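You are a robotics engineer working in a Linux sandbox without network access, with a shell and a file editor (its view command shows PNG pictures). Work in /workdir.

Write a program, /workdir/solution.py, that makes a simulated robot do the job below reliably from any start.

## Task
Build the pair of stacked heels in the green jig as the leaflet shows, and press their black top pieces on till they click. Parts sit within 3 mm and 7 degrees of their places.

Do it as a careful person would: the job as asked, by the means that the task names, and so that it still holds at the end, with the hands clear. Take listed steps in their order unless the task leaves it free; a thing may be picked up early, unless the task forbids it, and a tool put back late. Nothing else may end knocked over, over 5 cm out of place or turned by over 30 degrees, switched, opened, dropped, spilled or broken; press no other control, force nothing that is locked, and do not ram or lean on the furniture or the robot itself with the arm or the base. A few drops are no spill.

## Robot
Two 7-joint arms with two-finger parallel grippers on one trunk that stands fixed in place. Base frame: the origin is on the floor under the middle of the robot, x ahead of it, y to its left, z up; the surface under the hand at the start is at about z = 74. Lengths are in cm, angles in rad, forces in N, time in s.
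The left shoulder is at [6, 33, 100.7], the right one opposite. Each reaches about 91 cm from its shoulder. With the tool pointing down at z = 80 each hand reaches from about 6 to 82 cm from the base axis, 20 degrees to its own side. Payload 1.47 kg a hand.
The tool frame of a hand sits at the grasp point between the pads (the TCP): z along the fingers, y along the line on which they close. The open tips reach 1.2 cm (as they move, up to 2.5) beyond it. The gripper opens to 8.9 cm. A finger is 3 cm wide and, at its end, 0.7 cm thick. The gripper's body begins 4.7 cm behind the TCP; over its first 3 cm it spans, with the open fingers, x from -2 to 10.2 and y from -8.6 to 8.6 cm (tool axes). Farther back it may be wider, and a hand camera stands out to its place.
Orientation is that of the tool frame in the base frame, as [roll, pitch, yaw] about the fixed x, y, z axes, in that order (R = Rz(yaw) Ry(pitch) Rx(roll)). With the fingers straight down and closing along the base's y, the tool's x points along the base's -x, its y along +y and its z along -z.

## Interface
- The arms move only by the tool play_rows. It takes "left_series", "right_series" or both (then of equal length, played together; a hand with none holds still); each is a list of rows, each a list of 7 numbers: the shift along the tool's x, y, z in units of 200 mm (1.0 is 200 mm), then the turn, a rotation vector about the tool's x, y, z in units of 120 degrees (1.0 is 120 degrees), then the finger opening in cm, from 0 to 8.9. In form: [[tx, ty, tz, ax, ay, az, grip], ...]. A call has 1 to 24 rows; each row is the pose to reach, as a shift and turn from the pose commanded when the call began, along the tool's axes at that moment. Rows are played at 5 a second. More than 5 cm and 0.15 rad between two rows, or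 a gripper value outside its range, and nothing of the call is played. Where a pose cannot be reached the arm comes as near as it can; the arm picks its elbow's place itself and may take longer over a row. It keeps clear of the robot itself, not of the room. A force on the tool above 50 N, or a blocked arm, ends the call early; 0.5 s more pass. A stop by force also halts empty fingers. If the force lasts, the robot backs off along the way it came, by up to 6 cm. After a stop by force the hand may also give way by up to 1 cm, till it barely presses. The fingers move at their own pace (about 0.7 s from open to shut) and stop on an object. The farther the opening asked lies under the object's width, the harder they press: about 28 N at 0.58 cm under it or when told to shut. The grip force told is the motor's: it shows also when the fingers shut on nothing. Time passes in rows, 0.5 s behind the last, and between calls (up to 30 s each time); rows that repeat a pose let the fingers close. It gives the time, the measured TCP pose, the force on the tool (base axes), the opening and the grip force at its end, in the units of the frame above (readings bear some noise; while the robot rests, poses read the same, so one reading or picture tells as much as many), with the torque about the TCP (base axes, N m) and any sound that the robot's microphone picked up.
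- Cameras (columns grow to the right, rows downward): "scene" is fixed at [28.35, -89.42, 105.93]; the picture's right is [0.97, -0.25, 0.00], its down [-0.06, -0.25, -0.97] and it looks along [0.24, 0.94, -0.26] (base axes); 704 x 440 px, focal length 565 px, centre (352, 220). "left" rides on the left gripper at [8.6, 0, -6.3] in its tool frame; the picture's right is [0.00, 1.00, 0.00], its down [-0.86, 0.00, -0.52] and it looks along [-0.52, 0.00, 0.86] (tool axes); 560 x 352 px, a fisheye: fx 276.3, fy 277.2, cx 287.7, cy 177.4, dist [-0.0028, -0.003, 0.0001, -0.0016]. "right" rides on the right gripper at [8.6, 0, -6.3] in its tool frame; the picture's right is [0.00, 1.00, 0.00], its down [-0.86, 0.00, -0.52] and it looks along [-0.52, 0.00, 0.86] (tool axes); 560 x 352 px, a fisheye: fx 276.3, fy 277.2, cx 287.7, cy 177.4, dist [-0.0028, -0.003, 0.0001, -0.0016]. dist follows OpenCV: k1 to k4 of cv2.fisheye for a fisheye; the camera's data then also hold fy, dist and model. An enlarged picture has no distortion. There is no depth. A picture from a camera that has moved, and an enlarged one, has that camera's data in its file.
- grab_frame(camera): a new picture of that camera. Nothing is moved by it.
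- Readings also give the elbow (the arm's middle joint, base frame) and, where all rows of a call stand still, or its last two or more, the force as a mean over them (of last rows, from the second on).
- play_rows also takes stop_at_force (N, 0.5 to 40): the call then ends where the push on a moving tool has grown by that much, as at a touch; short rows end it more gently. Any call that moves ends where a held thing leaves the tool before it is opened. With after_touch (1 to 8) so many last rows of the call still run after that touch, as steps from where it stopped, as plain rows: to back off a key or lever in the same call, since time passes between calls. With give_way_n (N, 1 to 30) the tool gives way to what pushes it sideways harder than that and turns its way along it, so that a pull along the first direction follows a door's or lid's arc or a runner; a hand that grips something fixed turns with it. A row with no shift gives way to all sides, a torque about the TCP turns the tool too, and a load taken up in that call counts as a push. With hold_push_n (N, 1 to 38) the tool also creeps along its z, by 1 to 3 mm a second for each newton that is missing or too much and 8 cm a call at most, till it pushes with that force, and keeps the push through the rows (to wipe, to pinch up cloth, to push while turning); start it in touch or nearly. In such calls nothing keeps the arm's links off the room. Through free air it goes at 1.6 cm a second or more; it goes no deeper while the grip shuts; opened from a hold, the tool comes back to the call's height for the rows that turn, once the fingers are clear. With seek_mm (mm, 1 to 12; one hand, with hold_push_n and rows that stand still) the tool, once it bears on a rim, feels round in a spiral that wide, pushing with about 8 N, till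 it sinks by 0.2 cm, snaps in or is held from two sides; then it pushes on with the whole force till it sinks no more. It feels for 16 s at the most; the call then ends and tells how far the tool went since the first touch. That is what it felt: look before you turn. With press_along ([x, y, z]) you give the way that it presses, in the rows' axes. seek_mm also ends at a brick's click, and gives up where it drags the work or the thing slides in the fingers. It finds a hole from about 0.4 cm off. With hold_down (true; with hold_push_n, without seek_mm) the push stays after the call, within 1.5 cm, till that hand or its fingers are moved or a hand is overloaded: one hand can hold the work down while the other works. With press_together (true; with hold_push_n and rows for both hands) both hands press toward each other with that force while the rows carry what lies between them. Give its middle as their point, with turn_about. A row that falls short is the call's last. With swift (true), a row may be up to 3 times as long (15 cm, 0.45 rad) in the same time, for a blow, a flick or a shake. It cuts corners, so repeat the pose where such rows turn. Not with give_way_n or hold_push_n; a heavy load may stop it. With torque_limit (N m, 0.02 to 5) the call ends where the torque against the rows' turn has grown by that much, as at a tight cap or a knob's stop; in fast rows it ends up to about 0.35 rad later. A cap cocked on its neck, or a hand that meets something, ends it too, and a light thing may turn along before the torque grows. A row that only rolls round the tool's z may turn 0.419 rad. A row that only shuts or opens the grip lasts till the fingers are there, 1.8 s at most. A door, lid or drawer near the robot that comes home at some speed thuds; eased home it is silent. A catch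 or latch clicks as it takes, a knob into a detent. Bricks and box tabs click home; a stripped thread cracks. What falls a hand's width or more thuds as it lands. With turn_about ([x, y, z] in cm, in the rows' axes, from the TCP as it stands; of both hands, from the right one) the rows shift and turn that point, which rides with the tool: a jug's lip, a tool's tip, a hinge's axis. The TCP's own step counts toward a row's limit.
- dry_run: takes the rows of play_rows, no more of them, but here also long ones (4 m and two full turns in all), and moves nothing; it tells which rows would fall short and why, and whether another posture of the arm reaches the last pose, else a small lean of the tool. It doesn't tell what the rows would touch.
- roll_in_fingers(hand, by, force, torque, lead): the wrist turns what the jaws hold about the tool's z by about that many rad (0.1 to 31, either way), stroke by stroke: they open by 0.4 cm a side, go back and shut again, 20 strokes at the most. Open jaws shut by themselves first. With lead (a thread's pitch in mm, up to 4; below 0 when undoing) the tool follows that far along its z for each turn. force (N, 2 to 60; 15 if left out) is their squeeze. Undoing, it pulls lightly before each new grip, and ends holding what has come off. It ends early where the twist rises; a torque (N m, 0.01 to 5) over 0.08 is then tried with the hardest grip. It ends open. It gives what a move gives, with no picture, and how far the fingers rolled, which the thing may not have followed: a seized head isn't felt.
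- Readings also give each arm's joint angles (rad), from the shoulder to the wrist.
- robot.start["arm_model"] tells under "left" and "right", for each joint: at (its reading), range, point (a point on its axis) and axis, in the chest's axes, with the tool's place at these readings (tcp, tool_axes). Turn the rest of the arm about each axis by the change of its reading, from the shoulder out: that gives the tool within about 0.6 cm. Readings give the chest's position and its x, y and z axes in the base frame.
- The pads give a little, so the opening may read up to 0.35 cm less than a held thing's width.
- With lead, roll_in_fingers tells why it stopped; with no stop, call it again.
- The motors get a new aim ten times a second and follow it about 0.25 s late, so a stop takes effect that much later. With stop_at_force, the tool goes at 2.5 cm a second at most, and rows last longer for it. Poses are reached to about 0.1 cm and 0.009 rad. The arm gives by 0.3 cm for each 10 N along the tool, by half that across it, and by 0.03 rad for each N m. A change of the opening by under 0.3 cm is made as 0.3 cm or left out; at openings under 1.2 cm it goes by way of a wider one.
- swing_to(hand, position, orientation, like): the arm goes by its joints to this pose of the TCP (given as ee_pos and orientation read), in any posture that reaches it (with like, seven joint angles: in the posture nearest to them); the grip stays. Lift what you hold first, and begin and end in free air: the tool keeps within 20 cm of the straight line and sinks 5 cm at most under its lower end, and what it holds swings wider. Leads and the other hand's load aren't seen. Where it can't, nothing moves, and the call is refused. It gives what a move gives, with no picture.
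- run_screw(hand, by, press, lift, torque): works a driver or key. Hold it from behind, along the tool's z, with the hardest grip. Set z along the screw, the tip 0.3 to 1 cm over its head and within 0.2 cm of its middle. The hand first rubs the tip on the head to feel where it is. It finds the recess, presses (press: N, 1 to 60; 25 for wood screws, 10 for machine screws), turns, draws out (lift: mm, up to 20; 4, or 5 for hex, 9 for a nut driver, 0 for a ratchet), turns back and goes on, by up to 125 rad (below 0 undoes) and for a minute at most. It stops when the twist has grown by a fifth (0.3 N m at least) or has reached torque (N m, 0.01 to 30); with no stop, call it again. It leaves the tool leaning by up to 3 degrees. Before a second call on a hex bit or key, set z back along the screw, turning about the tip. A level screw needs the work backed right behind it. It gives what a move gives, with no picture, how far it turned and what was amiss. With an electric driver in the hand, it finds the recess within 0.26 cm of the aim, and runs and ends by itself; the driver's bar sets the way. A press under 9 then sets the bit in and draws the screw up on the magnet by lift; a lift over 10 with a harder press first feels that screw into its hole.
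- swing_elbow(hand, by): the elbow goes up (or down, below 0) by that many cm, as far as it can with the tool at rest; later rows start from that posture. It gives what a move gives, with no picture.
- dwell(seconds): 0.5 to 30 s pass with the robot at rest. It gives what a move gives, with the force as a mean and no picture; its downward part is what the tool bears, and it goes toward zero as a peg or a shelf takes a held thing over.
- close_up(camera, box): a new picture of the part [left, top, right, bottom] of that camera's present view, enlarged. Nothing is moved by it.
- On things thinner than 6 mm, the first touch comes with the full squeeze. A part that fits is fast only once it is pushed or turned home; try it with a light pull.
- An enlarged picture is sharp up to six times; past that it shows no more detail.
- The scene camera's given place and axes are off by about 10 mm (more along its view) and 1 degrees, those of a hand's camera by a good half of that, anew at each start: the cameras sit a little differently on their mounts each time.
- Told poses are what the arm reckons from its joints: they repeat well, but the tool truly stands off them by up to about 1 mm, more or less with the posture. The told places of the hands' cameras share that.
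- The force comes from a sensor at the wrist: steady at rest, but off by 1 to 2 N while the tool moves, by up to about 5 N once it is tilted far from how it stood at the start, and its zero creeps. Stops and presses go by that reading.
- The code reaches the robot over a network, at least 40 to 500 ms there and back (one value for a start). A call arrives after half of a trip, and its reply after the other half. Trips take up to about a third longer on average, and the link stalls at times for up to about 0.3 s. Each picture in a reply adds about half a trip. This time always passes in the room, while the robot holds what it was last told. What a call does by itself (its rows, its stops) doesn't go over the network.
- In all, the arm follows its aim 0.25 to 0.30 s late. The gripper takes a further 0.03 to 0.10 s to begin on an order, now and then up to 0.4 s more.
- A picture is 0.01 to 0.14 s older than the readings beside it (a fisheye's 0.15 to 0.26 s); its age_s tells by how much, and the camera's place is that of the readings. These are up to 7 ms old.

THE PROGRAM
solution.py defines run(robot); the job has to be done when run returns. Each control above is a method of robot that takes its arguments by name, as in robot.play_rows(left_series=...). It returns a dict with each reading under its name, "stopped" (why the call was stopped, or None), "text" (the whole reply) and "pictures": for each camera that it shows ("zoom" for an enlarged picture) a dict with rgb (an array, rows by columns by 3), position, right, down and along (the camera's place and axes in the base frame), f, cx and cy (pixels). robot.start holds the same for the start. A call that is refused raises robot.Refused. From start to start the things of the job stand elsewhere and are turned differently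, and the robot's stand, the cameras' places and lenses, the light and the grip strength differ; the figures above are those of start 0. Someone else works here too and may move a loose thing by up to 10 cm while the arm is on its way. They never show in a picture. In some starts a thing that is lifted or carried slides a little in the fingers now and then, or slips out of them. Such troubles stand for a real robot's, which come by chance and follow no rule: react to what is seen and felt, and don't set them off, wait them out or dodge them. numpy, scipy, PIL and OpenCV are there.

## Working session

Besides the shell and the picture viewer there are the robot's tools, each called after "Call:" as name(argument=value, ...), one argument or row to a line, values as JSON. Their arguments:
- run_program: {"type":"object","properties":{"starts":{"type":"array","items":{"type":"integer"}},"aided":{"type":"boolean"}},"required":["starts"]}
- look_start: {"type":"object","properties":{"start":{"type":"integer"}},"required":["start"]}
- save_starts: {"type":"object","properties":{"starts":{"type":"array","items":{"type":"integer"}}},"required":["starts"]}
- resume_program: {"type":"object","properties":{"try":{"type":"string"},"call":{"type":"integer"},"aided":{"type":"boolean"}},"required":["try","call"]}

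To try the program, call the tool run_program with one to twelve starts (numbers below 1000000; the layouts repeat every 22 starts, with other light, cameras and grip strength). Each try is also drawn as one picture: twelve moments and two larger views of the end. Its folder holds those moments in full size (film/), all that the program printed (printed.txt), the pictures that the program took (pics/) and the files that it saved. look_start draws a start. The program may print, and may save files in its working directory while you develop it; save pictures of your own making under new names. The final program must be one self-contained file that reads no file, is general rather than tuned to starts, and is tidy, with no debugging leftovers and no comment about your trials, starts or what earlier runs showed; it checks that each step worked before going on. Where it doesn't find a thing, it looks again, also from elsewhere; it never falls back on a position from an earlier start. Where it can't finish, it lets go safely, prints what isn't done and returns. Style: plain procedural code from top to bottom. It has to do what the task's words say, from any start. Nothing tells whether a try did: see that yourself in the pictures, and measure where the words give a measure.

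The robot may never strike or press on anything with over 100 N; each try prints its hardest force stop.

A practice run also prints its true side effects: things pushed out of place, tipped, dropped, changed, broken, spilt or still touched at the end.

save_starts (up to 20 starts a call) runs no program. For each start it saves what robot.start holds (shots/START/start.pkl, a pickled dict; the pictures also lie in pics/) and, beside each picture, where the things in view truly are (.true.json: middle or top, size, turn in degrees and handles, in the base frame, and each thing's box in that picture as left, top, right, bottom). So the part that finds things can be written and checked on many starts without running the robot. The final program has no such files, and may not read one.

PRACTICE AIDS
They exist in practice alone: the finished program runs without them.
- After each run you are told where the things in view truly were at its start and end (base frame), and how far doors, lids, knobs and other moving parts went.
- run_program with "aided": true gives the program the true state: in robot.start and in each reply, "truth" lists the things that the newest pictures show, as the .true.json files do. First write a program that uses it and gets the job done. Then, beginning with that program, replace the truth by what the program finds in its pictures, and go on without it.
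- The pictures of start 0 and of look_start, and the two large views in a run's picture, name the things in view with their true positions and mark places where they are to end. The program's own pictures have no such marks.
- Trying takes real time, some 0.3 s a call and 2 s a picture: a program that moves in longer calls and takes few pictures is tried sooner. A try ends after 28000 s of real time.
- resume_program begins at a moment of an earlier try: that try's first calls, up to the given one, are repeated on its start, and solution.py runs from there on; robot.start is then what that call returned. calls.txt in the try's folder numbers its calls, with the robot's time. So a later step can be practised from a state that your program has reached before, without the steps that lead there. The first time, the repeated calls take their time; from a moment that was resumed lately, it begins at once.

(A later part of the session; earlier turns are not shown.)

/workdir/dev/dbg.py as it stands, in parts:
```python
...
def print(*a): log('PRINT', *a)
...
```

```bash
cd /workdir; cat dev/p2_see.py
```

```text
# ---------------------------------------------------------------- pictures
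def make_view(picture, hand):
    told = np.eye(4)
    told[:3] = np.column_stack([picture[key] for key in ('right', 'down', 'along', 'position')])
    view = dict(picture, hand=hand, told=told, image=picture['rgb'].astype(np.float32), blocks=[])
    if hand:
        view['tool'] = tool_now(hand)
        view['blocks'] = finger_blocks(view['tool'], gap_now(hand))
    return view


def eye_of(view):
    return view['told'] @ world['mount'][view['hand']]


def finger_blocks(tool, gap):
    """Boxes that hide what lies behind them: frame, low corner, high corner."""
    tip, blocks = tip_length(gap), []
    for half, thick, top, bottom in ((1.6, 0.9, 4.2, -0.1), (1.6, 1.5, 4.2, 0.7), (1.6, 4.5, 12, 3.4)):
        for side in (-1, 1):
            near, far = side * (gap / 2 - 0.05), side * (gap / 2 + thick)
            blocks.append((tool, (-half, min(near, far), tip - top), (half, max(near, far), tip - bottom)))
    return blocks


def block_of(kind, T, margin=0.15):
    rim = FOOTPRINT[kind][0]
    return T, (*(rim.min(0) - margin), -HEIGHT[kind] - margin), (*(rim.max(0) + margin), margin)


def project(view, points, eye=None):
    c = apply(inverse(eye_of(view) if eye is None else eye), points)
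    if view.get('model') == 'fisheye':
        r = np.hypot(c[..., 0], c[..., 1]) + 1e-9
        angle = np.minimum(np.arctan2(r, c[..., 2]), 1.5)
        scale = angle * np.polyval([*view['dist'][::-1], 1], angle ** 2) / r
    else:
        scale = 1 / np.maximum(c[..., 2], 1e-3)
    return c[..., :2] * scale[..., None] * (view['f'], view.get('fy', view['f'])) + (view['cx'], view['cy'])


def in_sight(view, points, blocks=()):
    """Which points lie inside the picture and behind no block."""
    uv, eye = project(view, points), eye_of(view)[:3, 3]
    seen = (uv > 4).all(-1) & (uv < np.array(view['rgb'].shape[1::-1]) - 4).all(-1)
    if view.get('model') == 'fisheye':
        seen &= np.hypot(uv[..., 0] - view['cx'], uv[..., 1] - view['cy']) < 0.95 * view['f']
    for T, low, high in [*view['blocks'], *blocks]:
        start = apply(inverse(T), eye)
        ray = apply(inverse(T), points) - start + 1e-9
        a, b = (low - start) / ray, (high - start) / ray
        seen &= np.maximum(np.minimum(a, b).max(-1), 0) > np.minimum(np.maximum(a, b).min(-1), 1)
    return seen


def wide_view(hand):
    reply = note(world['robot'].grab_frame(camera=hand))
    view = world['lens'][hand] = make_view(reply['pictures'][hand], hand)
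    return view


def close_view(hand, points, margin=14):
    """An enlarged picture that holds the points."""
    lens = world['lens'][hand]
    eye = tool_now(hand) @ inverse(lens['tool']) @ eye_of(lens)
    uv, size = project(lens, points, eye), lens['rgb'].shape[1::-1]
    box = np.r_[np.clip(uv.min(0) - margin, 0, np.subtract(size, 30)), np.clip(uv.max(0) + margin, 30, size)]
    reply = note(world['robot'].close_up(camera=hand, box=[int(v) for v in box]))
    return make_view(reply['pictures']['zoom'], hand)


# ---------------------------------------------------------------- fitting shapes to edges
def rim_edges(points, normals, depth):
    """The top edge of a wall and, where the wall has depth, its foot. Rows: point, tangent, facing."""
    zero = np.zeros((len(points), 1))
    tangents = np.hstack([-normals[:, 1:], normals[:, :1], zero])
    top = np.hstack([points, zero, tangents, 0 * tangents])
    foot = np.hstack([points, zero - depth, tangents, normals, zero])
    return np.vstack([top, foot]) if depth else top


def dowel_edges(eye, whole=True):
    """The outline of a dowel as seen from eye, in its own frame; or that of its top end alone."""
    length, distance = HEIGHT['dowel'], np.hypot(eye[0], eye[1]) + 1e-9
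    rows = [rim_edges(*ring((0, 0), DOWEL_TIP, 16), 0)]
    aside = np.arccos(min(DOWEL_RADIUS / distance, 1))
    for side in (-1, 1):
        at = DOWEL_RADIUS * heading(np.arctan2(eye[1], eye[0]) + side * aside)
        for depth in np.arange(DOWEL_TAPER + 0.1, length - DOWEL_TAPER if whole else 1.6, 0.25):
            rows.append([[at[0], at[1], -depth, 0, 0, 1, 0, 0, 0]])
    if whole:
        sharp = (DOWEL_RADIUS - DOWEL_TIP) / DOWEL_TAPER < distance / abs(eye[2] + length)
        radius, depth = (DOWEL_TIP, length) if sharp else (DOWEL_RADIUS, length - DOWEL_TAPER)
        for a in np.arctan2(eye[1], eye[0]) + np.linspace(-0.8, 0.8, 9):
            rows.append([[*(radius * heading(a) - depth * UP), *heading(a + np.pi / 2), 0, 0, 0]])
    return np.vstack(rows)


def shape_edges(kind, eye):
    if kind in ('dowel', 'tip'):
        return dowel_edges(eye, kind == 'dowel')
    if kind == 'holder':
        return rim_edges(*FOOTPRINT[kind], HEIGHT[kind])
    if kind in ('jig', 'pocket'):
        points, normals = d_outline(RADIUS['seat'], POCKET_PLAY)
        if kind == 'pocket':
            return rim_edges(points, -normals, POCKET_DEPTH)
        pockets = [rim_edges(points + (x, 0), -normals, POCKET_DEPTH) for x in POCKETS]
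        return np.vstack([rim_edges(*FOOTPRINT[kind], 0), *pockets])
    lift = kind not in ('seat', 'top')
    rows = [rim_edges(*d_outline(RADIUS[kind], -0.015 * lift), HEIGHT[kind] - 0.03 * lift)]
    if kind != 'top':
        rows += [rim_edges(*ring(hole, 0.435 if lift else 0.41), 0) for hole in HOLES]
    return np.vstack(rows)


def edge_scores(view, kind, guesses, blur):
    """How well the shape's edges lie on edges of the picture, for each guess at its pose."""
    guesses, eye = np.array(guesses), eye_of(view)[:3, 3]
    rows = shape_edges(kind, apply(inverse(guesses[len(guesses) // 2]), eye))
    points, tangents, walls = (np.einsum('gij,nj->gni', guesses[:, :3, :3], rows[:, k:k + 3]) for k in (0, 3, 6))
    points = points + guesses[:, None, :3, 3]
    uv = project(view, points)
    along = project(view, points + 0.02 * tangents) - uv
    along /= np.linalg.norm(along, axis=-1, keepdims=True) + 1e-9
    sigma = blur * view['f'] / np.linalg.norm(points.mean((0, 1)) - eye)
    soft = cv2.GaussianBlur(view['image'], (0, 0), max(1.0, sigma / 3))
    dx, dy = (cv2.Sobel(soft, cv2.CV_32F, *order) / 8 for order in ((1, 0), (0, 1)))
    xx, xy, yy = (dx * dx).sum(2), (dx * dy).sum(2), (dy * dy).sum(2)
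    level = xx + yy + (4.0 / max(1.0, sigma / 3)) ** 2
    cos2, sin2 = (map_coordinates(cv2.GaussianBlur(field / level, (0, 0), sigma), uv.T[::-1] - 0.5, order=1).T
                  for field in (xx - yy, 2 * xy))
    match = cos2 * (along[..., 1] ** 2 - along[..., 0] ** 2) - sin2 * 2 * along[..., 0] * along[..., 1]
    shown = ((walls * (eye - points)).sum(-1) >= 0) & in_sight(view, points)
    return (match * shown).sum(1) / (shown.sum(1) + 20)


def edges_near(view, kind, T, span, blocks):
    """For each visible edge point of the shape, the picture's three best edges across it."""
    eye = apply(inverse(T), eye_of(view)[:3, 3])
    rows = shape_edges(kind, eye)
    rows = rows[((eye - rows[:, :3]) * rows[:, 6:]).sum(1) >= 0]
    shown = in_sight(view, apply(T, rows[:, :3]), blocks)
    rows = rows[shown]
    uv = project(view, apply(T, rows[:, :3]))
    along = project(view, apply(T, rows[:, :3] + 0.02 * rows[:, 3:6])) - uv
    along /= np.linalg.norm(along, axis=1, keepdims=True) + 1e-9
    across = along[:, ::-1] * (1, -1)
    scale = view['f'] / np.linalg.norm(eye)
    steps = np.arange(-span * scale - 4, span * scale + 4.1, 0.5)
    grid = (uv[:, None, None] + steps[:, None, None] * across[:, None, None]
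            + np.array([-1.5, 0, 1.5])[:, None] * along[:, None, None] - 0.5)
    profile = np.stack([map_coordinates(view['image'][..., k], [grid[..., 1], grid[..., 0]], order=1,
                                        mode='nearest').mean(2) for k in range(3)], -1)
    slope = 2 * np.linalg.norm(gaussian_filter1d(profile, 1.6, axis=1, order=1), axis=2)
    before, here, after = slope[:, 3:-5], slope[:, 4:-4], slope[:, 5:-3]
    peaks = np.where((here > before) & (here >= after), here, 0)
    best = np.argsort(-peaks, axis=1)[:, :3]
    offsets = steps[4:-4] + 0.25 * (before - after) / np.minimum(before - 2 * here + after, -1e-6)
    strength = np.take_along_axis(peaks, best, 1)
    return dict(points=rows[:, :3], across=across, scale=scale, share=shown.mean(),
                found=(uv * across).sum(1)[:, None] + np.take_along_axis(offsets, best, 1),
                trust=strength ** 2 / (strength ** 2 + 9 + (0.25 * strength[:, :1]) ** 2))


def edge_misses(view, edges, T, width, eye=None):
    """Distances in cm from the shape's points to their likeliest edges, and weights for them."""
    at = (project(view, apply(T, edges['points']), eye) * edges['across']).sum(1)
    misses = (edges['found'] - at[:, None]) / edges['scale']
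    weights = edges['trust'] * np.exp(-0.5 * (misses / width) ** 2)
    best = weights.argmax(1)[:, None]
    return np.take_along_axis(misses, best, 1)[:, 0], np.take_along_axis(weights, best, 1)[:, 0]


def fit(view, kind, guess, spread, span=0.3, blocks=(), prior=None):
    """Refine a pose on the picture's edges. spread: how far it may lie from the prior, in its own axes.

    Gives the pose and the share of the visible outline that the picture bears out."""
    prior = guess if prior is None else prior
    off = inverse(prior) @ guess
    state, stiffness = np.r_[off[:3, 3], turn_of(off)], np.diag(1 / np.square(spread))
    for reach in (span, span / 2, span / 3):
        edges = edges_near(view, kind, prior @ pose(state[:3], state[3:]), reach, blocks)
        if len(edges['points']) < 12:
            return guess, 0.0
        finest = max(0.035, 0.8 / edges['scale'])
        for width in np.geomspace(max(reach / 2, finest), max(reach / 4, finest), 4):
            trials = [prior @ pose(s[:3], s[3:]) for s in state + np.vstack([np.zeros(6), 1e-4 * np.eye(6)])]
            at = np.array([(project(view, apply(T, edges['points'])) * edges['across']).sum(1) for T in trials])
            slopes = (at[1:] - at[0]) / 1e-4 / edges['scale']
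            misses, weights = edge_misses(view, edges, trials[0], width)
            pull = slopes * weights / finest ** 2
            state = state + np.linalg.solve(pull @ slopes.T + stiffness, pull @ misses - stiffness @ state)
    T = prior @ pose(state[:3], state[3:])
    return T, edge_misses(view, edges, T, finest)[1].mean() * min(1, edges['share'] / 0.35)


def search(view, kind, guesses, spread, step, blocks=(), keep=3):
    """The best fit from the likeliest few of many guesses that lie about step apart."""
    scores = edge_scores(view, kind, guesses, step / 2)
    fits = [fit(view, kind, guesses[k], spread, step, blocks) for k in np.argsort(-scores)[:keep]]
    return max(fits, key=lambda found: found[1])


# ---------------------------------------------------------------- finding things on the bench
CELL = 0.2
LYING = (1, 1, 0.1, 0.01, 0.01, 0.3)        # spread of a thing that lies flat at a known height


def log_colour(rgb):
    r, g, b = np.moveaxis(np.log(rgb + 3), -1, 0)
    return np.stack([(r + g + b) / 3, r - g, g - b], -1)


def colour_map(view):
    """The bench seen from above: its points, their colours relative to the bare bench, what is in sight."""
    if 'map' not in view:
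        eye = eye_of(view)[:3, 3]
        extent = min(45, 1.8 * (eye[2] - world['bench']))
        ticks = np.arange(-extent, extent, CELL)
        x, y = np.meshgrid(eye[0] + ticks, eye[1] + ticks, indexing='ij')
        points = np.stack([x, y, np.full_like(x, world['bench'] + 0.8)], -1)
        uv = (project(view, points) - 0.5).astype(np.float32)
        colour = log_colour(cv2.remap(cv2.GaussianBlur(view['image'], (0, 0), 1), uv, None, cv2.INTER_LINEAR))
        seen = in_sight(view, points) & (np.hypot(x - eye[0], y - eye[1]) < extent)
        wooden = seen & (colour[..., 1] > 0.05) & (colour[..., 2] > 0.15)
        bench = np.median(colour[wooden if wooden.sum() > 0.2 * seen.sum() else seen], axis=0)
        for slack in (1.5, 1.0):
            bare = seen & (np.abs(colour - bench) < slack * np.array([0.2, 0.06, 0.07])).all(-1)
            sums = cv2.blur(cv2.blur(np.dstack([colour, np.ones_like(x)]) * bare[..., None], (71, 71)), (71, 71))
            bench = (sums[..., :3] + 0.01 * bench) / (sums[..., 3:] + 0.01)
        view['map'] = points, colour - bench, seen
    return view['map']


def colour_names(relative):
    """Index into COLOUR of the nearest known colour."""
    return np.argmin([(((relative - tone) / (0.14, 0.06, 0.06)) ** 2).sum(-1) for tone in COLOUR.values()], axis=0)


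def patches(view, kind, least, most):
    """The patches of a kind's colour whose area in cm2 lies between least and most, as their points."""
    points, relative, seen = colour_map(view)
    if 'names' not in view:
        view['names'] = colour_names(relative)
    mask = (seen & (view['names'] == list(COLOUR).index(kind))).astype(np.uint8)
    mask = cv2.morphologyEx(mask, cv2.MORPH_OPEN, np.ones((3, 3), np.uint8))
    count, labels, stats, _ = cv2.connectedComponentsWithStats(mask)
    return [points[labels == k] for k in range(1, count) if least < stats[k, 4] * CELL ** 2 < most]


def long_axis(points):
    """Middle, direction, length and width of the box round some points."""
    centre, size, angle = cv2.minAreaRect(points[:, :2].astype(np.float32))
    return np.array(centre), np.radians(angle + 90 * (size[1] > size[0])), max(size), min(size)


def scatter(centre, z, yaws, reach, step):
    ticks = np.arange(-reach, reach + 1e-6, step)
    bases = [flat(centre[0], centre[1], z, yaw) for yaw in yaws]
    return [base + np.outer((dx, dy, 0, 0), (0, 0, 0, 1)) for base in bases for dx in ticks for dy in ticks]


def find_jig(view):
    found = []
    for patch in patches(view, 'jig', 120, 320):
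        centre, yaw, length, width = long_axis(patch)
        if 21 < length < 29 and 8.5 < width < 14:
            guesses = scatter(centre, world['bench'] + HEIGHT['jig'], (yaw, yaw + np.pi), 0.9, 0.3)
            found.append(search(view, 'jig', guesses, (1, 1, 1, 0.02, 0.02, 0.1), 0.6, keep=6))
    return max(found, key=lambda one: one[1], default=(None, 0.0))


def find_leaflet(views):
    """The middle of the leaflet's foot, with y pointing into its stand; None if it is not in sight."""
    rims = []
    for view in views:
        for patch in patches(view, 'seat', 60, 1e5):
            if apart(pose(patch.mean(0)), world['jig']) < 50 and patch[:, 0].min() > world['jig'][0, 3]:
                rims.append(patch)
    if not rims:
        return None
    points, best = np.vstack(rims)[::5], None
    for angle in np.radians(np.arange(-50, 51, 1)):
        depth = points @ heading(angle)
        near = np.percentile(depth, 0.3)
        foot = points[depth < near + 1.0] @ heading(angle + np.pi / 2)
        cover = len(np.unique(np.round(foot)))
        if best is None or (cover, len(foot)) > best[0]:
            middle = np.percentile(foot, (1, 99)).mean()
            best = (cover, len(foot)), near * heading(angle) + middle * heading(angle + np.pi / 2), angle
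    return flat(best[1][0], best[1][1], world['bench'], best[2] - np.pi / 2)


def before_leaflet(points):
    """About how far points lie outside the leaflet and its stand."""
    if world['leaflet'] is None:
        return np.full(len(points), 99.0)
    x, y, z = apply(inverse(world['leaflet']), points).T
    return np.maximum(np.abs(x) - LEAFLET_HALF, z * np.sin(LEAFLET_LEAN) - y * np.cos(LEAFLET_LEAN))


def find_things(view):
    """The layers and dowel holders that lie flat on the bench in a wide picture."""
    found, eye = [], eye_of(view)[:3, 3]
    for kind in (*LAYERS, 'holder'):
        for patch in patches(view, kind, *((22, 80) if kind == 'holder' else (9, 45))):
            centre, yaw, _, _ = long_axis(patch)
            middle = np.array([[*centre, world['bench'] + 0.2]])
            if before_leaflet(middle)[0] < 0.5 or beside('jig', world['jig'], middle)[0] < 0:
                continue
            if kind == 'holder':
                centre = centre + (eye[:2] - centre) * 0.8 / (eye[2] - world['bench'])
            yaws = yaw + np.array([-0.1, 0, 0.1]) if kind == 'holder' else np.arange(30) * np.pi / 15
            T, support = search(view, kind, scatter(centre, world['bench'] + HEIGHT[kind], yaws, 0.8, 0.4), LYING, 0.5)
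            if support > 0.4:
                found.append(dict(kind=kind, T=T, support=support))
    return found
```

```bash
cd /workdir; cat dev/p3_move.py dev/p4_survey.py dev/dbg.py dev/e4.py
```

```text
# ---------------------------------------------------------------- moving
def note(reply):
    if 'left_ee_pos' in reply:
        world['reading'] = reply
    return reply


def tool_now(hand):
    T = np.eye(4)
    T[:3, :3] = Rotation.from_euler('xyz', world['reading'][hand + '_orientation']).as_matrix()
    T[:3, 3] = world['reading'][hand + '_ee_pos']
    return T


def gap_now(hand):
    return world['reading'][hand + '_finger_gap']


def stretch(hand, tool):
    """How far the wrist has to be from the shoulder for a tool pose, and how far it has to twist."""
    x, y, z = tool[:3, :3].T @ (apply(tool, (0, 0, -WRIST_BACK)) - world['shoulder'][hand])
    return np.hypot(np.hypot(x, y) - WRIST_ASIDE, z), np.arctan2(y, x)


def reachable(hand, *tools):
    return all(20 < length <= ARM_REACH and abs(twist) <= MAX_TWIST
               for length, twist in (stretch(hand, tool) for tool in tools))


def bearing(hand, point):
    x, y = point[:2] - world['shoulder'][hand][:2]
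    return np.arctan2(y, x)


def hand_points(gap):
    """Points on the outside of the hand, in the tool's frame."""
    tip, points = tip_length(gap), []
    for x, y, z in ((1.5, 0, 0), (1.5, 0.7, 0), (1.0, 1.3, 0.9), (1.5, 0, 1.3), (1.5, 0.7, 1.3), (1.5, 0, 2.6),
                    (1.5, 0.7, 2.6), (1.0, 1.3, 2.6), (1.5, 1.8, 4.2), (0.8, 3.0, 5.8), (0.8, 4.3, 7.5)):
        points += [(a * x, b * (gap / 2 + y), tip - z) for a in (-1, -0.5, 0, 0.5, 1) for b in (-1, 1)]
    for box in (((-2, 0, 2), np.linspace(-5, 5, 9), (-4.7,)), ((7, 8.6, 10.2), (-2, 0, 2), (-4.7, -7.5)),
                ((-6.3, -4), (-2, 0, 2), (-8, -12)), ((-4.5, 4.5), (-4, 0, 4), (-15, -20, -25))):
        points += product(*box)
    return np.array(points, float)


def room_for(hand, tool, gap, obstacles):
    """The least distance from the hand at a pose to the obstacles and the leaflet."""
    points = apply(tool, hand_points(gap))
    twist = stretch(hand, tool)[1]
    wrist = apply(tool, (-WRIST_ASIDE * np.cos(twist), -WRIST_ASIDE * np.sin(twist), -WRIST_BACK))
    points = np.vstack([points, wrist + [(x, y, -6) for x in (-4, 0, 4) for y in (-4, 0, 4)]])
    room = min(before_leaflet(points).min() - 1, points[-50:, 2].min() - world['bench'] - 0.5)
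    for kind, T in obstacles:
        if apart(T, tool) < 35:
            room = min(room, outside(kind, T, points).min())
    return room


def play(hand, tools, **options):
    """Pass through tool poses, one a row. Gives the last reply."""
    for first in range(0, len(tools), 24):
        steps = [inverse(tool_now(hand)) @ tool for tool in tools[first:first + 24]]
        rows = [[float(v) for v in (*step[:3, 3] / 20, *turn_of(step) / np.radians(120), world['grip'][hand])]
                for step in steps]
        reply = note(world['robot'].play_rows(**{hand + '_series': rows}, **options))
        if reply['stopped']:
            break
    return reply


def leg(start, goal, pace, turn=None):
    """Evenly spaced poses after start up to goal, turning about the vertical by turn."""
    turn = wrap(azimuth_of(goal) - azimuth_of(start)) if turn is None else turn
    rest = turn_of(inverse(start) @ pose(turn=-turn * UP) @ goal)
    shift = goal[:3, 3] - start[:3, 3]
    count = int(max(1, np.ceil(np.linalg.norm(shift) / pace), np.ceil(np.hypot(turn, np.linalg.norm(rest)) / 0.12)))
    tools = []
    for t in np.arange(1, count + 1) / count:
        tools.append(pose(turn=t * turn * UP) @ start @ pose(turn=t * rest))
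        tools[-1][:3, 3] = start[:3, 3] + t * shift
    return tools


def line(hand, goal, pace=1.5, **options):
    return play(hand, leg(tool_now(hand), goal, pace) + [goal], **options)


def drawn_in(hand, tool):
    """The pose, pulled toward the shoulder till it is in reach and clear of the leaflet."""
    body = hand_points(OPEN)
    for _ in range(100):
        if stretch(hand, tool)[0] <= ARM_REACH + 0.1 and before_leaflet(apply(tool, body)).min() > 0.5:
            break
        tool = pose(-0.3 * heading(bearing(hand, tool[:3, 3]))) @ tool
    return tool


def travel(hand, goal, hanging=0.0):
    """Go to a pose over the tops of all things; hanging: how far a held thing reaches below the tips."""
    start, body = tool_now(hand), hand_points(world['grip'][hand])
    level = world['bench'] + 8.0 + hanging
    over_start, over_goal = (raised(T, max(0, level - apply(T, body)[:, 2].min())) for T in (start, goal))
    last_joint = SIDE[hand] * world['reading'][hand + '_joint angles'][6]
    twist = last_joint + wrap(stretch(hand, start)[1] - last_joint)
    about = stretch(hand, goal)[1] - twist + bearing(hand, goal[:3, 3]) - bearing(hand, start[:3, 3])
    turn = about + wrap(azimuth_of(goal) - azimuth_of(start) - about)
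    corners = [start]
    for tool in leg(start, over_start, 2.5) + leg(over_start, over_goal, 3.5, turn) + leg(over_goal, goal, 2.0)[:-1]:
        corners.append(drawn_in(hand, tool))
    corners.append(goal)
    tools = [tool for a, b in zip(corners, corners[1:]) if not np.allclose(a, b) for tool in leg(a, b, 4.0)]
    reply = play(hand, tools + [goal])
    if np.linalg.norm(tool_now(hand)[:3, 3] - goal[:3, 3]) > 0.8:
        raise Trouble('the %s hand did not get where it was sent (%s)' % (hand, reply['stopped']))


def settle(hand, goal, within=0.025):
    """Take out what is left of the tool's offset from a pose."""
    for _ in range(3):
        off = inverse(goal) @ tool_now(hand)
        if np.linalg.norm((tool_now(hand) - goal)[:2, 3]) < within and np.linalg.norm(turn_of(off)) < 0.006:
            break
        line(hand, goal)


def set_grip(hand, opening):
    world['grip'][hand] = float(np.clip(opening, 0, OPEN))
    return play(hand, [tool_now(hand)] * 3)


def lower(hand, goal, force, pace=0.15):
    """Go straight to a pose unless something pushes back. Gives how far above it the tool stays."""
    play(hand, leg(tool_now(hand), goal, pace), stop_at_force=force)
    return tool_now(hand)[2, 3] - goal[2, 3]


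def park(hand):
    travel(hand, tool_pose((36, 46 * SIDE[hand], world['bench'] + 24), 0.5 * SIDE[hand]))
    if world['busy'] == hand:
        world['busy'] = None


def take_turn(hand):
    """Clear the other hand out of the way."""
    if world['busy'] not in (None, hand):
        park(world['busy'])
    world['busy'] = hand


def aimed_at(point, azimuth, lean, distance):
    """The tool pose whose camera has a point in the middle of its picture."""
    return tool_pose(point, azimuth, lean, CAMERA_AT + distance * np.array([-np.sin(CAMERA_TILT), 0, np.cos(CAMERA_TILT)]))


# ---------------------------------------------------------------- survey and calibration
def survey_views(hand, shift=0.0):
    """Wide pictures from above of this hand's half of the bench."""
    take_turn(hand)
    world['grip'][hand] = OPEN
    views = []
    for x, y in ((45, 40), (45, 12), (70, 12), (70, 40)):
        travel(hand, aimed_at((x + shift, SIDE[hand] * (y - shift), world['bench']), 0, CAMERA_TILT, 38))
        views.append(wide_view(hand))
    return views


def adjust_mount(hand, sightings, jig):
    """Fit the camera's true place on the hand, and the jig's pose, to all views of the jig."""
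    def unpack(state):
        return pose(state[:3], state[3:6]), flat(*state[6:10])

    mount = world['mount'][hand]
    state = np.r_[mount[:3, 3], turn_of(mount), jig[:3, 3], yaw_of(jig), np.zeros(3 * len(sightings))]
    sets = []
    for view, T in sightings:
        edges = edges_near(view, 'jig', view['told'] @ mount @ T, 0.12, ())
        misses, weights = edge_misses(view, edges, view['told'] @ mount @ T, 0.05)
        at = (project(view, apply(view['told'] @ mount @ T, edges['points'])) * edges['across']).sum(1)
        sets.append((view, edges, at + misses * edges['scale'], np.sqrt(weights)))

    def errors(state):
        mount, jig = unpack(state)
        parts = [state[:3] / 1.5, state[3:6] / 0.03, [(state[8] - world['bench'] - HEIGHT['jig']) / 0.1], state[10:] / 0.02]
        for (view, edges, found, weights), slack in zip(sets, state[10:].reshape(-1, 3)):
            at = (project(view, apply(jig, edges['points']) + slack, view['told'] @ mount) * edges['across']).sum(1)
            parts.append((at - found) * weights / 1.5)
        return np.concatenate(parts)

    return unpack(least_squares(errors, state, x_scale='jac').x)


def calibrate(hand, views):
    """Look at the jig from several sides to learn how the camera really sits on the hand."""
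    sightings, jig = [], world['jig']
    for view in views:
        T, support = find_jig(view)
        if support > 0.5:
            sightings.append((view, inverse(eye_of(view)) @ T))
    if sightings:
        world['mount'][hand], jig = adjust_mount(hand, sightings, jig)
    take_turn(hand)
    near = min((apply(jig, (x, 0, 0)) for x in (-3, 3)), key=lambda p: np.linalg.norm(p - world['shoulder'][hand]))
    for turn, lean, distance in ((140, 0, 24), (70, 0, 18), (0, 30, 15), (0, 10, 24), (-70, 0, 18), (-140, 0, 18)):
        azimuth = bearing(hand, near) + np.radians(turn)
        travel(hand, drawn_in(hand, aimed_at(near, azimuth, np.radians(lean), distance)))
        view = close_view(hand, apply(jig, [(x, y, 0) for x in (-9, 9) for y in (-6, 6)]))
        guesses = scatter(jig[:2, 3], jig[2, 3], [yaw_of(jig)], 2.4, 0.3)
        T, support = search(view, 'jig', guesses, (1, 1, 1, 0.02, 0.02, 0.05), 0.8)
        if support > 0.5:
            sightings.append((view, inverse(eye_of(view)) @ T))
            world['mount'][hand], jig = adjust_mount(hand, sightings, jig)
    if len(sightings) < 4:
        raise Trouble('the %s camera could not be calibrated on the jig' % hand)
    return jig


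def remember(view, found):
    """Bring the list of loose things up to date with a wide picture."""
    eye = eye_of(view)[:3, 3]
    for thing in found:
        rim = apply(thing['T'], np.c_[FOOTPRINT[thing['kind']][0], np.zeros(len(FOOTPRINT[thing['kind']][0]))])
        if thing['support'] < 0.55 or in_sight(view, rim).mean() < 0.9:
            continue
        thing['worth'] = thing['support'] / np.linalg.norm(thing['T'][:3, 3] - eye)
        same = [old for old in world['things'] if apart(old['T'], thing['T']) < 3]
        if all(old['worth'] < thing['worth'] for old in same):
            world['things'] = [old for old in world['things'] if not any(old is one for one in same)] + [thing]


def survey():
    views = {hand: survey_views(hand) for hand in HANDS}
    jig, support = max((find_jig(view) for hand in HANDS for view in views[hand]), key=lambda one: one[1])
    if support < 0.5:
        raise Trouble('the jig was not found')
    world['jig'] = flat(*jig[:2, 3], world['bench'] + HEIGHT['jig'], yaw_of(jig))
    world['leaflet'] = find_leaflet(views['left'] + views['right'])
    world['jigs'] = {hand: calibrate(hand, views[hand]) for hand in HANDS[::-1]}
    world['jig'] = world['jigs']['left']
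    views = views['left'] + views['right']
    for view in views:
        view.pop('map', None)
        view.pop('names', None)
    world['leaflet'] = find_leaflet(views)
    for view in views:
        remember(view, find_things(view))


def begin(robot):
    start = robot.start
    chest, axes = np.array(start['chest position']), np.array(start['chest axes'])
    world.update(robot=robot, reading=start, bench=74.0, leaflet=None, busy=None, things=[], lens={},
                 grip=dict.fromkeys(HANDS, OPEN), mount={hand: np.eye(4) for hand in HANDS},
                 shoulder={hand: chest + np.array(start['arm_model'][hand]['point'][0]) @ axes for hand in HANDS})




# ======================= development wrapper =======================
import pickle as _pk, time as _tm, traceback as _tb, builtins as _bi
from PIL import Image as _Im
np.set_printoptions(precision=2, suppress=True, linewidth=200)
_T0 = _tm.time(); _N = [0]; _VIEWS = []; _TRUTH = {}
def log(*a):
    with open('log.txt', 'a') as f: _bi.print('[%d %.0f]' % (_N[0], world.get('reading', {}).get('time', 0)), *a, file=f)
def print(*a): log('PRINT', *a)
def ps(T):
    return 'None' if T is None else '(%.2f %.2f %.2f | %.1f %.1f %.1f)' % (*T[:3, 3], *np.degrees(Rotation.from_matrix(T[:3, :3]).as_euler('xyz')))
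_KNOWN = ('time', 'left', 'right', 'chest', 'truth')
class _Spy:
    def __init__(s, r): s.r = r; s.start = r.start
    def __getattr__(s, name):
        def call(**kw):
            _N[0] += 1
            r = getattr(s.r, name)(**kw)
            if name not in ('grab_frame', 'close_up'):
                h = 'left' if 'left_series' in kw or kw.get('hand') == 'left' else 'right'
                odd = [l[:150] for l in r['text'].split('\n') if l and not l.startswith(_KNOWN)]
                log('  .', name[:5], h[0], len(kw.get(h + '_series', [])), {k: v for k, v in kw.items() if 'series' not in k} or '', r.get(h + '_ee_pos'), 'F', r.get(h + '_contact_force'), 'gap', r.get(h + '_finger_gap'), r.get(h + '_finger_force'), odd or '')
            if r.get('truth'): _TRUTH['last'] = r['truth']
            return r
        return call
def truth_near(T, d=3):
    return [(t['name'], t['centre'], t['yaw'], t['tilt']) for t in _TRUTH.get('last', []) if np.hypot(*(np.array(t['centre'][:2]) - T[:2, 3])) < d]
_mv = make_view
def make_view(picture, hand):
    v = _mv(picture, hand); v['n'] = _N[0]; v['fits'] = []; v['gap'] = gap_now(hand) if hand else 0; v['mount'] = world['mount'].get(hand); v['truth'] = _TRUTH.get('last')
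    _VIEWS.append(v); return v
_fit = fit; _search = search; _depth = [0]
def fit(view, kind, guess, spread, span=0.3, blocks=(), prior=None):
    T, s = _fit(view, kind, guess, spread, span, blocks, prior)
    if not _depth[0]: view['fits'].append((kind, T, s, blocks, guess, eye_of(view)))
    return T, s
def search(view, kind, guesses, spread, step, blocks=(), keep=3):
    _depth[0] += 1
    T, s = _search(view, kind, guesses, spread, step, blocks, keep)
    _depth[0] -= 1
    view['fits'].append((kind, T, s, blocks, guesses[len(guesses) // 2], eye_of(view)))
    return T, s
_run = run
def run(robot):
    try:
        _run(_Spy(robot))
    except BaseException:
        log(_tb.format_exc()); _bi.print(_tb.format_exc()[-400:])
    log('real time', _tm.time() - _T0)
    _pk.dump(dict(views=[{k: x for k, x in v.items() if k not in ('image', 'map', 'names', 'rgb')} | {'jpg': cv2.imencode('.png', v['rgb'])[1]} for v in _VIEWS],
                  world={k: x for k, x in world.items() if k not in ('robot', 'lens', 'reading')}), open('views.pkl', 'wb'))
def run(robot):
    begin(robot)
    survey()
    for h in HANDS: log('mount', h, ps(world['mount'][h]), 'jig', ps(world['jigs'][h]))
    log('leaflet', ps(world['leaflet']))
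    truth = {}
    for v in _VIEWS:
        for t in v['truth'] or []: truth[tuple(t['centre'])] = t
    for t in sorted(world['things'], key=lambda t: t['kind']):
        c = apply(t['T'], (0, (RADIUS.get(t['kind'], 2.8) - 2.8) / 2, 0))
        m = min((u for u in truth.values() if u['size'][0] > 1), key=lambda u: np.hypot(*(u['centre'][:2] - c[:2])))
        log('thing', t['kind'], ps(t['T']), '%.2f' % t['support'], 'err', c[:2] - m['centre'][:2], round(np.degrees(wrap(yaw_of(t['T']) - np.radians(m['yaw'])))), m['size'][0])
```

```bash
cd /workdir; cat dev/view1.py; cat dev/geo2.py | head -60; cat runs/006_start1/log.txt | cut -c1-220 | head -90; ls runs/006_start1 runs/006_start1/pics | head -40; python3 - <<'E'
import pickle
d=pickle.load(open('/workdir/runs/006_start1/views.pkl','rb'))
for t in d['views'][1]['truth']: print(t)
E
```

```text
import pickle, numpy as np, cv2, sys
from PIL import Image
def project(pic, P):
    R = np.column_stack([pic['right'], pic['down'], pic['along']])
    c = (P - pic['position']) @ R
    if pic.get('model') == 'fisheye':
        r = np.hypot(c[...,0], c[...,1]) + 1e-9; th = np.arctan2(r, c[...,2]); k = pic['dist']; t2 = th*th
        s = th*(1+t2*(k[0]+t2*(k[1]+t2*(k[2]+t2*k[3]))))/r
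    else: s = 1/c[...,2]
    return np.stack([pic['cx']+pic['f']*s*c[...,0], pic['cy']+pic.get('fy', pic['f'])*s*c[...,1]], -1)
if __name__ == '__main__':
    sh = pickle.load(open('runs/004_start8/shots.pkl','rb'))
    Image.fromarray(np.vstack([np.hstack([s['pic']['rgb'] for s in sh[i*2:i*2+2]]) for i in (0,1,3)])).save('/tmp/a.png')
    outs=[]
    for st in range(12):
        sh = pickle.load(open(f'runs/004_start{st}/shots.pkl','rb'))
        X, Y = np.meshgrid(np.arange(108, 22, -0.3), np.arange(66, -72, -0.3), indexing='ij')
        P = np.stack([X, Y, X*0+74.5], -1)
        best = np.full(X.shape, 1e9); out = np.zeros(X.shape+(3,), np.uint8)
        for s in sh:
            uv = project(s['pic'], P).astype(np.float32)
            im = cv2.remap(s['pic']['rgb'], uv[...,0], uv[...,1], cv2.INTER_LINEAR)
            d = np.linalg.norm(P - s['pic']['position'], axis=-1) + 100*((uv[...,1]>232)&((uv[...,0]<200)|(uv[...,0]>375))) + 200*((uv[...,1]>350)|(uv[...,1]<1))
            out[d<best] = im[d<best]; best = np.minimum(best, d)
        outs.append(out)
    Image.fromarray(np.vstack([np.hstack(outs[i*3:i*3+3]) for i in range(4)])).save('/tmp/b.png')
import pickle, numpy as np, cv2, sys
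from PIL import Image
from scipy.optimize import least_squares
from scipy.spatial.transform import Rotation as Rot
from scipy.ndimage import map_coordinates, gaussian_filter1d
sh=pickle.load(open(sys.argv[1] if len(sys.argv)>1 else 'runs/005_start22/shots.pkl','rb'))
def rotv(v): return Rot.from_rotvec(v).as_matrix()
def cam(pic, c):
    R=np.column_stack([pic['right'],pic['down'],pic['along']])
    return pic['position']+R@c[:3], R@rotv(c[3:6])
def proj(pic,c,P):
    p,R=cam(pic,c); q=(P-p)@R
    return np.array([pic['cx'],pic['cy']])+pic['f']*(1+c[6])*q[:,:2]/q[:,2:]
def dshape(r,w,L):
    t=(np.arange(8)+.5)/8*0.84+0.08; a=np.linspace(0.08,np.pi-0.08,24); f=(np.arange(16)+.5)/16*.9+.05
    P=np.vstack([np.c_[w+(r-w)*t,-L+L*t], np.c_[r*np.cos(a),r*np.sin(a)], np.c_[-r+(r-w)*t,-L*t], np.c_[-w+2*w*f,-L+0*f]])
    s=np.array([L,-(r-w)])/np.hypot(L,r-w)
    N=np.vstack([np.tile(s,(8,1)),np.c_[np.cos(a),np.sin(a)],np.tile(s*[-1,1],(8,1)),np.tile([0,-1],(16,1))])
    return P,N
def circ(c,r,n=16):
    a=np.arange(n)*2*np.pi/n; N=np.c_[np.cos(a),np.sin(a)]; return c+r*N,N
def box(a,b,m=1.2):
    t=np.linspace(-1,1,24); u=np.linspace(-1,1,12)
    P=np.vstack([np.c_[(a-m)*t,b+0*t],np.c_[(a-m)*t,-b+0*t],np.c_[a+0*u,(b-m)*u],np.c_[-a+0*u,(b-m)*u]])
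    return P,np.vstack([np.tile([0,1],(24,1)),np.tile([0,-1],(24,1)),np.tile([1,0],(12,1)),np.tile([-1,0],(12,1))])
V=dict(c0=0,c1=0,c2=-.8,c3=0,c4=0,c5=0,c6=0, jx=61,jy=2.1,jz=75.5,jyaw=-90,ja=12.5,jb=5.5,js=6,jr=3.0,jw=2.78,jL=2.9,jd=.5,joy=0.0,
  seatx=49.1,seaty=-31.6,seatz=75.5,seatyaw=-109,seatr=2.9,seatw=2.68,seatL=2.8,seath=1.1,seathy=-.4,seathr=.41,seatt=1.5,
  brownx=42,browny=-15.3,brownz=75,brownyaw=136,brownr=2.75,brownw=2.54,brownL=2.8,brownh=1.1,brownhy=-.4,brownhr=.43,brownt=1,
  redx=49.45,redy=-43.2,redz=75,redyaw=-79,redr=2.45,redw=2.27,redL=2.8,redh=1.1,redhy=-.4,redhr=.43,redt=1,
  tanx=64.9,tany=-38.15,tanz=75,tanyaw=-131,tanr=2.6,tanw=2.4,tanL=2.8,tanh=1.1,tanhy=-.4,tanhr=.43,tant=1,
  topx=78.6,topy=-23.45,topz=74.95,topyaw=53,topr=2.3,topw=2.13,topL=2.8,topt=.95)
def model(v,tag,cp,vis=None):
    k='j' if tag=='jig' else tag
    R=rotv([0,0,np.radians(v[k+'yaw'])]); o=np.array([v[k+'x'],v[k+'y'],v[k+'z']]); c=R.T@(cp-o)
    if tag=='jig':
        P,N=box(v['ja'],v['jb']); P=P+[0,v['joy']]; Q,M=dshape(v['jr'],v['jw'],v['jL'])
        P=np.vstack([P,Q+[v['js'],0],Q-[v['js'],0]]); N=np.vstack([N,-M,-M]); pk=np.arange(len(P))>=72
        face=((c[:2]-P)*N).sum(1)>0 if vis is None else vis
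        z=np.where(face,-v['jd'],0); ok=~face|pk
    else:
        P,N=dshape(v[k+'r'],v[k+'w'],v[k+'L']); n=len(P)
        if tag!='top':
            for s in (1,-1):
                Q,M=circ([s*v[k+'h'],v[k+'hy']],v[k+'hr']); P=np.vstack([P,Q]); N=np.vstack([N,-M])
        face=(((c[:2]-P)*N).sum(1)>0)&(np.arange(len(P))<n) if vis is None else vis
        z=np.where(face,-v[k+'t'],0); ok=np.ones(len(P),bool)
    return np.c_[P,z]@R.T+o, np.c_[-N[:,1],N[:,0],0*z]@R.T, ok, face
def measure(s,v,L):
    c=np.array([v['c%d'%i] for i in range(7)]); pic=s['pic']
    P,T,ok,vis=model(v,s['tag'],cam(pic,c)[0]); u=proj(pic,c,P); t=proj(pic,c,P+.01*T)-u; t/=np.linalg.norm(t,axis=1)[:,None]; n=np.c_[t[:,1],-t[:,0]]
    d=np.arange(-L-3,L+3.1,.5); g=u[:,None,None]+d[None,:,None,None]*n[:,None,None]+np.array([-2,0,2])[None,None,:,None]*t[:,None,None]-.5
    im=pic['rgb'].astype(float)
    if s['tag']=='jig': im=(100*(im[...,1]-im[...,0])/(im[...,1]+im[...,0]+10))[...,None]
    pr=np.stack([map_coordinates(im[...,k],[g[...,1],g[...,0]],order=1,mode='nearest').mean(2) for k in range(im.shape[2])],-1)
    G=np.linalg.norm(gaussian_filter1d(pr,1.6,axis=1,order=1),axis=2)[:,6:-6]; d=d[6:-6]
    i=np.clip(G.argmax(1),1,len(d)-2); r=np.arange(len(u)); a,b,e=G[r,i-1],G[r,i],G[r,i+1]
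    off=d[i]+.5*np.clip((a-e)/(2*(a-2*b+e)-1e-9),-1,1)
    ok&=(u>5).all(1)&(u<555).all(1)&(b>1.0)&(abs(off)<L-.6)
    return u+off[:,None]*n,n,ok,vis
use=[s for s in sh if s['tag'] in('jig','seat','brown','red','tan','top')]
[1 0]   . play_ l 24  [41.4, 36.59, 101.91] F [0.1, -1.2, 0.1] gap 8.88 0.0 
[2 6]   . play_ l 4  [40.84, 39.94, 102.12] F [-0.4, -2.2, -0.2] gap 8.88 0.1 
[4 7]   . play_ l 9  [41.01, 12.01, 102.18] F [0.0, -1.9, 0.0] gap 8.88 0.0 
[6 10]   . play_ l 9  [65.86, 12.13, 102.16] F [-0.1, -2.0, -0.1] gap 8.88 0.0 
[8 13]   . play_ l 9  [65.9, 39.98, 102.15] F [0.1, -2.4, 0.1] gap 8.88 0.0 
[10 15]   . play_ l 10  [35.97, 45.92, 98.03] F [0.0, 0.1, 0.0] gap 8.88 0.0 
[11 18]   . play_ r 24  [41.43, -39.94, 101.76] F [-0.1, -0.2, -1.0] gap 8.88 0.0 
[12 24]   . play_ r 4  [40.94, -39.98, 102.23] F [-0.1, -0.6, -1.4] gap 8.88 0.0 
[14 26]   . play_ r 9  [40.85, -11.93, 102.19] F [0.0, -0.5, -1.1] gap 8.88 0.1 
[16 28]   . play_ r 9  [65.99, -12.09, 102.17] F [0.0, -0.3, -1.0] gap 8.88 0.2 
[18 31]   . play_ r 9  [65.93, -40.0, 102.07] F [-0.1, 0.0, -0.7] gap 8.88 0.0 
[20 34]   . play_ r 24  [58.06, -15.54, 89.74] F [0.0, -0.3, 0.2] gap 8.88 0.1 
[21 47]   . play_ r 1  [58.0, -15.66, 89.66] F [-0.1, -0.4, 0.2] gap 8.88 0.1 
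[23 48]   . play_ r 12  [61.48, -16.53, 84.51] F [-0.4, -0.4, 0.1] gap 8.88 0.0 
[25 52]   . play_ r 15  [57.57, -18.3, 80.64] F [-0.1, -0.4, -0.7] gap 8.88 0.1 
[27 56]   . play_ r 6  [62.74, -16.82, 90.13] F [-0.1, -0.1, -0.3] gap 8.88 0.1 
[29 59]   . play_ r 12  [61.84, -17.84, 84.38] F [-0.2, -0.4, 0.1] gap 8.88 0.2 
[31 63]   . play_ r 12  [61.07, -17.78, 84.52] F [0.0, -0.4, 0.1] gap 8.88 0.1 
[33 68]   . play_ r 15  [35.94, -45.93, 98.08] F [-0.1, -0.2, -0.1] gap 8.88 0.1 
[34 73]   . play_ l 18  [60.23, -7.56, 89.63] F [0.2, 0.3, 0.2] gap 8.88 0.0 
[36 77]   . play_ l 12  [61.26, -11.03, 84.57] F [0.5, 0.2, 0.0] gap 8.88 0.0 
[38 81]   . play_ l 15  [57.47, -8.82, 80.65] F [0.2, -0.5, 0.3] gap 8.88 0.1 
[40 86]   . play_ l 6  [61.63, -12.24, 90.06] F [0.2, -0.1, 0.0] gap 8.88 0.0 
[42 88]   . play_ l 12  [60.43, -12.06, 84.51] F [0.3, 0.1, 0.2] gap 8.88 0.1 
[44 92]   . play_ l 12  [59.99, -11.35, 84.45] F [0.3, 0.2, 0.2] gap 8.88 0.1 
[45 96] mount left (0.46 -0.76 -1.68 | -0.5 -0.5 -0.2) jig (61.17 -14.96 75.50 | 0.0 0.0 -90.1)
[45 96] mount right (0.58 -0.05 -1.84 | 0.3 -0.5 0.6) jig (61.19 -14.99 75.54 | 0.0 0.0 -90.0)
[45 96] leaflet (86.06 -21.28 74.00 | 0.0 0.0 -93.0)
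[45 96] thing brown (48.13 -1.90 74.93 | -0.5 0.0 -158.5) 0.66 err [0.02 0.13] 0 5.5
[45 96] thing brown (79.18 -27.32 74.97 | 0.1 -0.4 86.0) 0.72 err [0.01 0.08] 0 5.5
[45 96] thing holder (75.39 8.57 76.10 | 0.1 0.0 119.2) 0.91 err [0.09 0.07] -180 10.0
[45 96] thing holder (66.86 -35.05 76.11 | 0.0 -0.3 112.8) 0.90 err [ 0.06 -0.05] 180 10.0
[45 96] thing red (79.10 -6.18 75.00 | 0.1 -0.1 101.8) 0.72 err [-0.03  0.05] 0 4.9
[45 96] thing red (75.88 -52.41 74.96 | -0.2 -0.2 170.4) 0.68 err [ 0.01 -0.04] -1 4.9
[45 96] thing seat (53.15 -40.52 75.56 | 0.4 -0.0 -71.4) 0.75 err [-0.1  0.1] 0 5.8
[45 96] thing seat (74.32 -17.24 75.50 | -0.1 0.4 113.1) 0.83 err [-0.02  0.04] 0 5.8
[45 96] thing tan (48.34 -29.51 75.00 | -0.0 0.1 150.7) 0.79 err [-0.01  0.08] 0 5.2
[45 96] thing tan (55.83 7.42 74.95 | -0.3 -0.0 -10.8) 0.81 err [0.01 0.22] 0 5.2
[45 96] thing top (40.77 7.51 75.02 | -0.2 -0.1 -73.4) 0.86 err [0.13 0.14] 1 4.6
[45 96] thing top (77.87 -40.77 75.04 | 0.3 0.0 -79.7) 0.83 err [0.02 0.09] 0 4.6
[45 96] real time 115.13129377365112
runs/006_start1:
calls.txt
film
film.png
log.txt
pics
printed.txt
solution.py
views.pkl

runs/006_start1/pics:
000_left.json
000_left.png
000_right.json
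000_right.png
000_scene.json
000_scene.png
004_left.json
004_left.png
006_left.json
006_left.png
009_left.json
009_left.png
011_left.json
011_left.png
017_right.json
017_right.png
019_right.json
019_right.png
022_right.json
022_right.png
024_right.json
024_right.png
028_zoom.json
028_zoom.png
030_zoom.json
030_zoom.png
033_zoom.json
033_zoom.png
036_zoom.json
{'name': 'heel seat', 'centre': [74.3, -17.3, 74.7], 'size': [5.8, 5.7, 1.5], 'yaw': 113.0, 'tilt': 0, 'foot_top_z': [74.0, 75.5]}
{'name': 'heel dowel', 'centre': [74.1, 10.7, 76.9], 'size': [0.8, 0.8, 4.6], 'yaw': -61.0, 'tilt': 0, 'foot_top_z': [74.6, 79.2]}
{'name': 'heel dowel', 'centre': [76.6, 6.3, 76.9], 'size': [0.8, 0.8, 4.6], 'yaw': -61.0, 'tilt': 0, 'foot_top_z': [74.6, 79.2]}
{'name': 'heel lift', 'centre': [48.1, -2.0, 74.5], 'size': [5.5, 5.5, 1.0], 'yaw': -159.0, 'tilt': 0, 'foot_top_z': [74.0, 75.0]}
{'name': 'heel lift', 'centre': [55.8, 7.1, 74.5], 'size': [5.2, 5.4, 1.0], 'yaw': -11.0, 'tilt': 0, 'foot_top_z': [74.0, 75.0]}
{'name': 'heel lift', 'centre': [79.3, -6.2, 74.5], 'size': [4.9, 5.2, 1.0], 'yaw': 102.0, 'tilt': 0, 'foot_top_z': [74.0, 75.0]}
{'name': 'heel seat', 'centre': [53.3, -40.6, 74.7], 'size': [5.8, 5.7, 1.5], 'yaw': -71.0, 'tilt': 0, 'foot_top_z': [74.0, 75.5]}
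{'name': 'heel dowel', 'centre': [65.8, -32.7, 76.9], 'size': [0.8, 0.8, 4.6], 'yaw': -67.0, 'tilt': 0, 'foot_top_z': [74.6, 79.2]}
{'name': 'heel dowel', 'centre': [67.8, -37.3, 76.9], 'size': [0.8, 0.8, 4.6], 'yaw': -67.0, 'tilt': 0, 'foot_top_z': [74.6, 79.2]}
{'name': 'heel lift', 'centre': [79.2, -27.4, 74.5], 'size': [5.5, 5.5, 1.0], 'yaw': 86.0, 'tilt': 0, 'foot_top_z': [74.0, 75.0]}
{'name': 'heel lift', 'centre': [48.4, -29.5, 74.5], 'size': [5.2, 5.4, 1.0], 'yaw': 151.0, 'tilt': 0, 'foot_top_z': [74.0, 75.0]}
{'name': 'heel lift', 'centre': [75.9, -52.2, 74.5], 'size': [4.9, 5.2, 1.0], 'yaw': 171.0, 'tilt': 0, 'foot_top_z': [74.0, 75.0]}
{'name': 'top piece', 'centre': [40.4, 7.3, 74.5], 'size': [4.6, 5.1, 1.0], 'yaw': -74.0, 'tilt': 0, 'foot_top_z': [74.0, 75.0]}
{'name': 'top piece', 'centre': [77.6, -40.9, 74.5], 'size': [4.6, 5.1, 1.0], 'yaw': -80.0, 'tilt': 0, 'foot_top_z': [74.0, 75.0]}
{'name': 'dowel holder', 'centre': [66.8, -35.0, 75.0], 'size': [10.0, 4.5, 2.0], 'yaw': -67.0, 'tilt': 0, 'foot_top_z': [74.0, 76.0]}
{'name': 'dowel holder', 'centre': [75.3, 8.5, 75.0], 'size': [10.0, 4.5, 2.0], 'yaw': -61.0, 'tilt': 0, 'foot_top_z': [74.0, 76.0]}
```

View /workdir/start0/pics/000_scene.png

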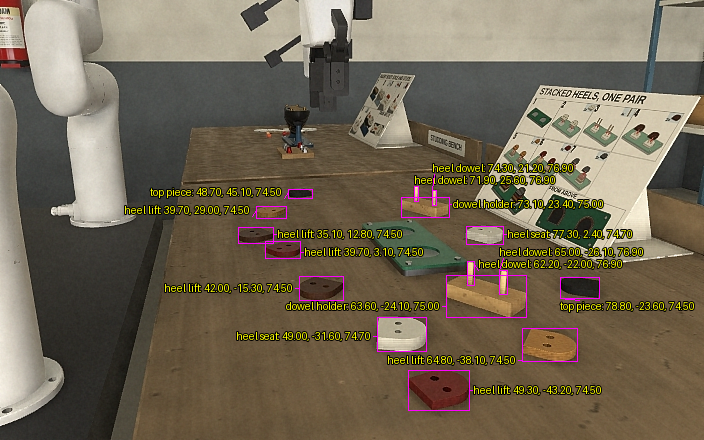

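View /workdir/start0/pics/000_left.png

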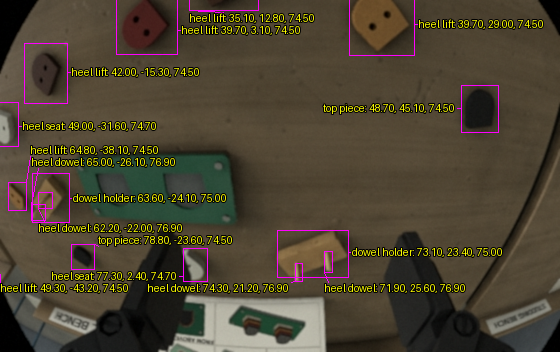

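```bash
cd /workdir; ls runs/002_start0/pics runs/003_start0/pics pics | head -80; cat runs/002_start0/calls.txt | cut -c1-160 | head -30
```

```text
pics:

runs/002_start0/pics:
000_left.json
000_left.png
000_right.json
000_right.png
000_scene.json
000_scene.png
001_zoom.json
001_zoom.png
002_zoom.json
002_zoom.png
003_zoom.json
003_zoom.png
004_zoom.json
004_zoom.png
005_zoom.json
005_zoom.png
006_zoom.json
006_zoom.png
007_zoom.json
007_zoom.png

runs/003_start0/pics:
000_left.json
000_left.png
000_right.json
000_right.png
000_scene.json
000_scene.png
041_right.json
041_right.png
042_zoom.json
042_zoom.png
044_right.json
044_right.png
045_zoom.json
045_zoom.png
048_right.json
048_right.png
049_zoom.json
049_zoom.png
051_right.json
051_right.png
052_zoom.json
052_zoom.png
055_right.json
055_right.png
056_zoom.json
056_zoom.png
058_right.json
058_right.png
059_zoom.json
059_zoom.png
062_right.json
062_right.png
063_zoom.json
063_zoom.png
065_right.json
065_right.png
066_zoom.json
066_zoom.png
1 0.2 s close_up
2 0.5 s close_up
3 0.8 s close_up
4 1.2 s close_up
5 1.5 s close_up
6 1.9 s close_up
7 2.2 s close_up
```

```bash
cd /workdir; python3 - <<'E'
from PIL import Image
import glob
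fs=sorted(glob.glob('runs/002_start0/pics/00*_zoom.png'))
ims=[Image.open(f) for f in fs]
print([i.size for i in ims])
W=Image.new('RGB',(1410,1410))
for k,i in enumerate(ims[:4]):
    W.paste(i,((k%2)*705,(k//2)*705))
W.save('/tmp/a.png')
E
```

```text
[(704, 440), (704, 440), (704, 440), (704, 440), (704, 440), (704, 440), (560, 560)]
```

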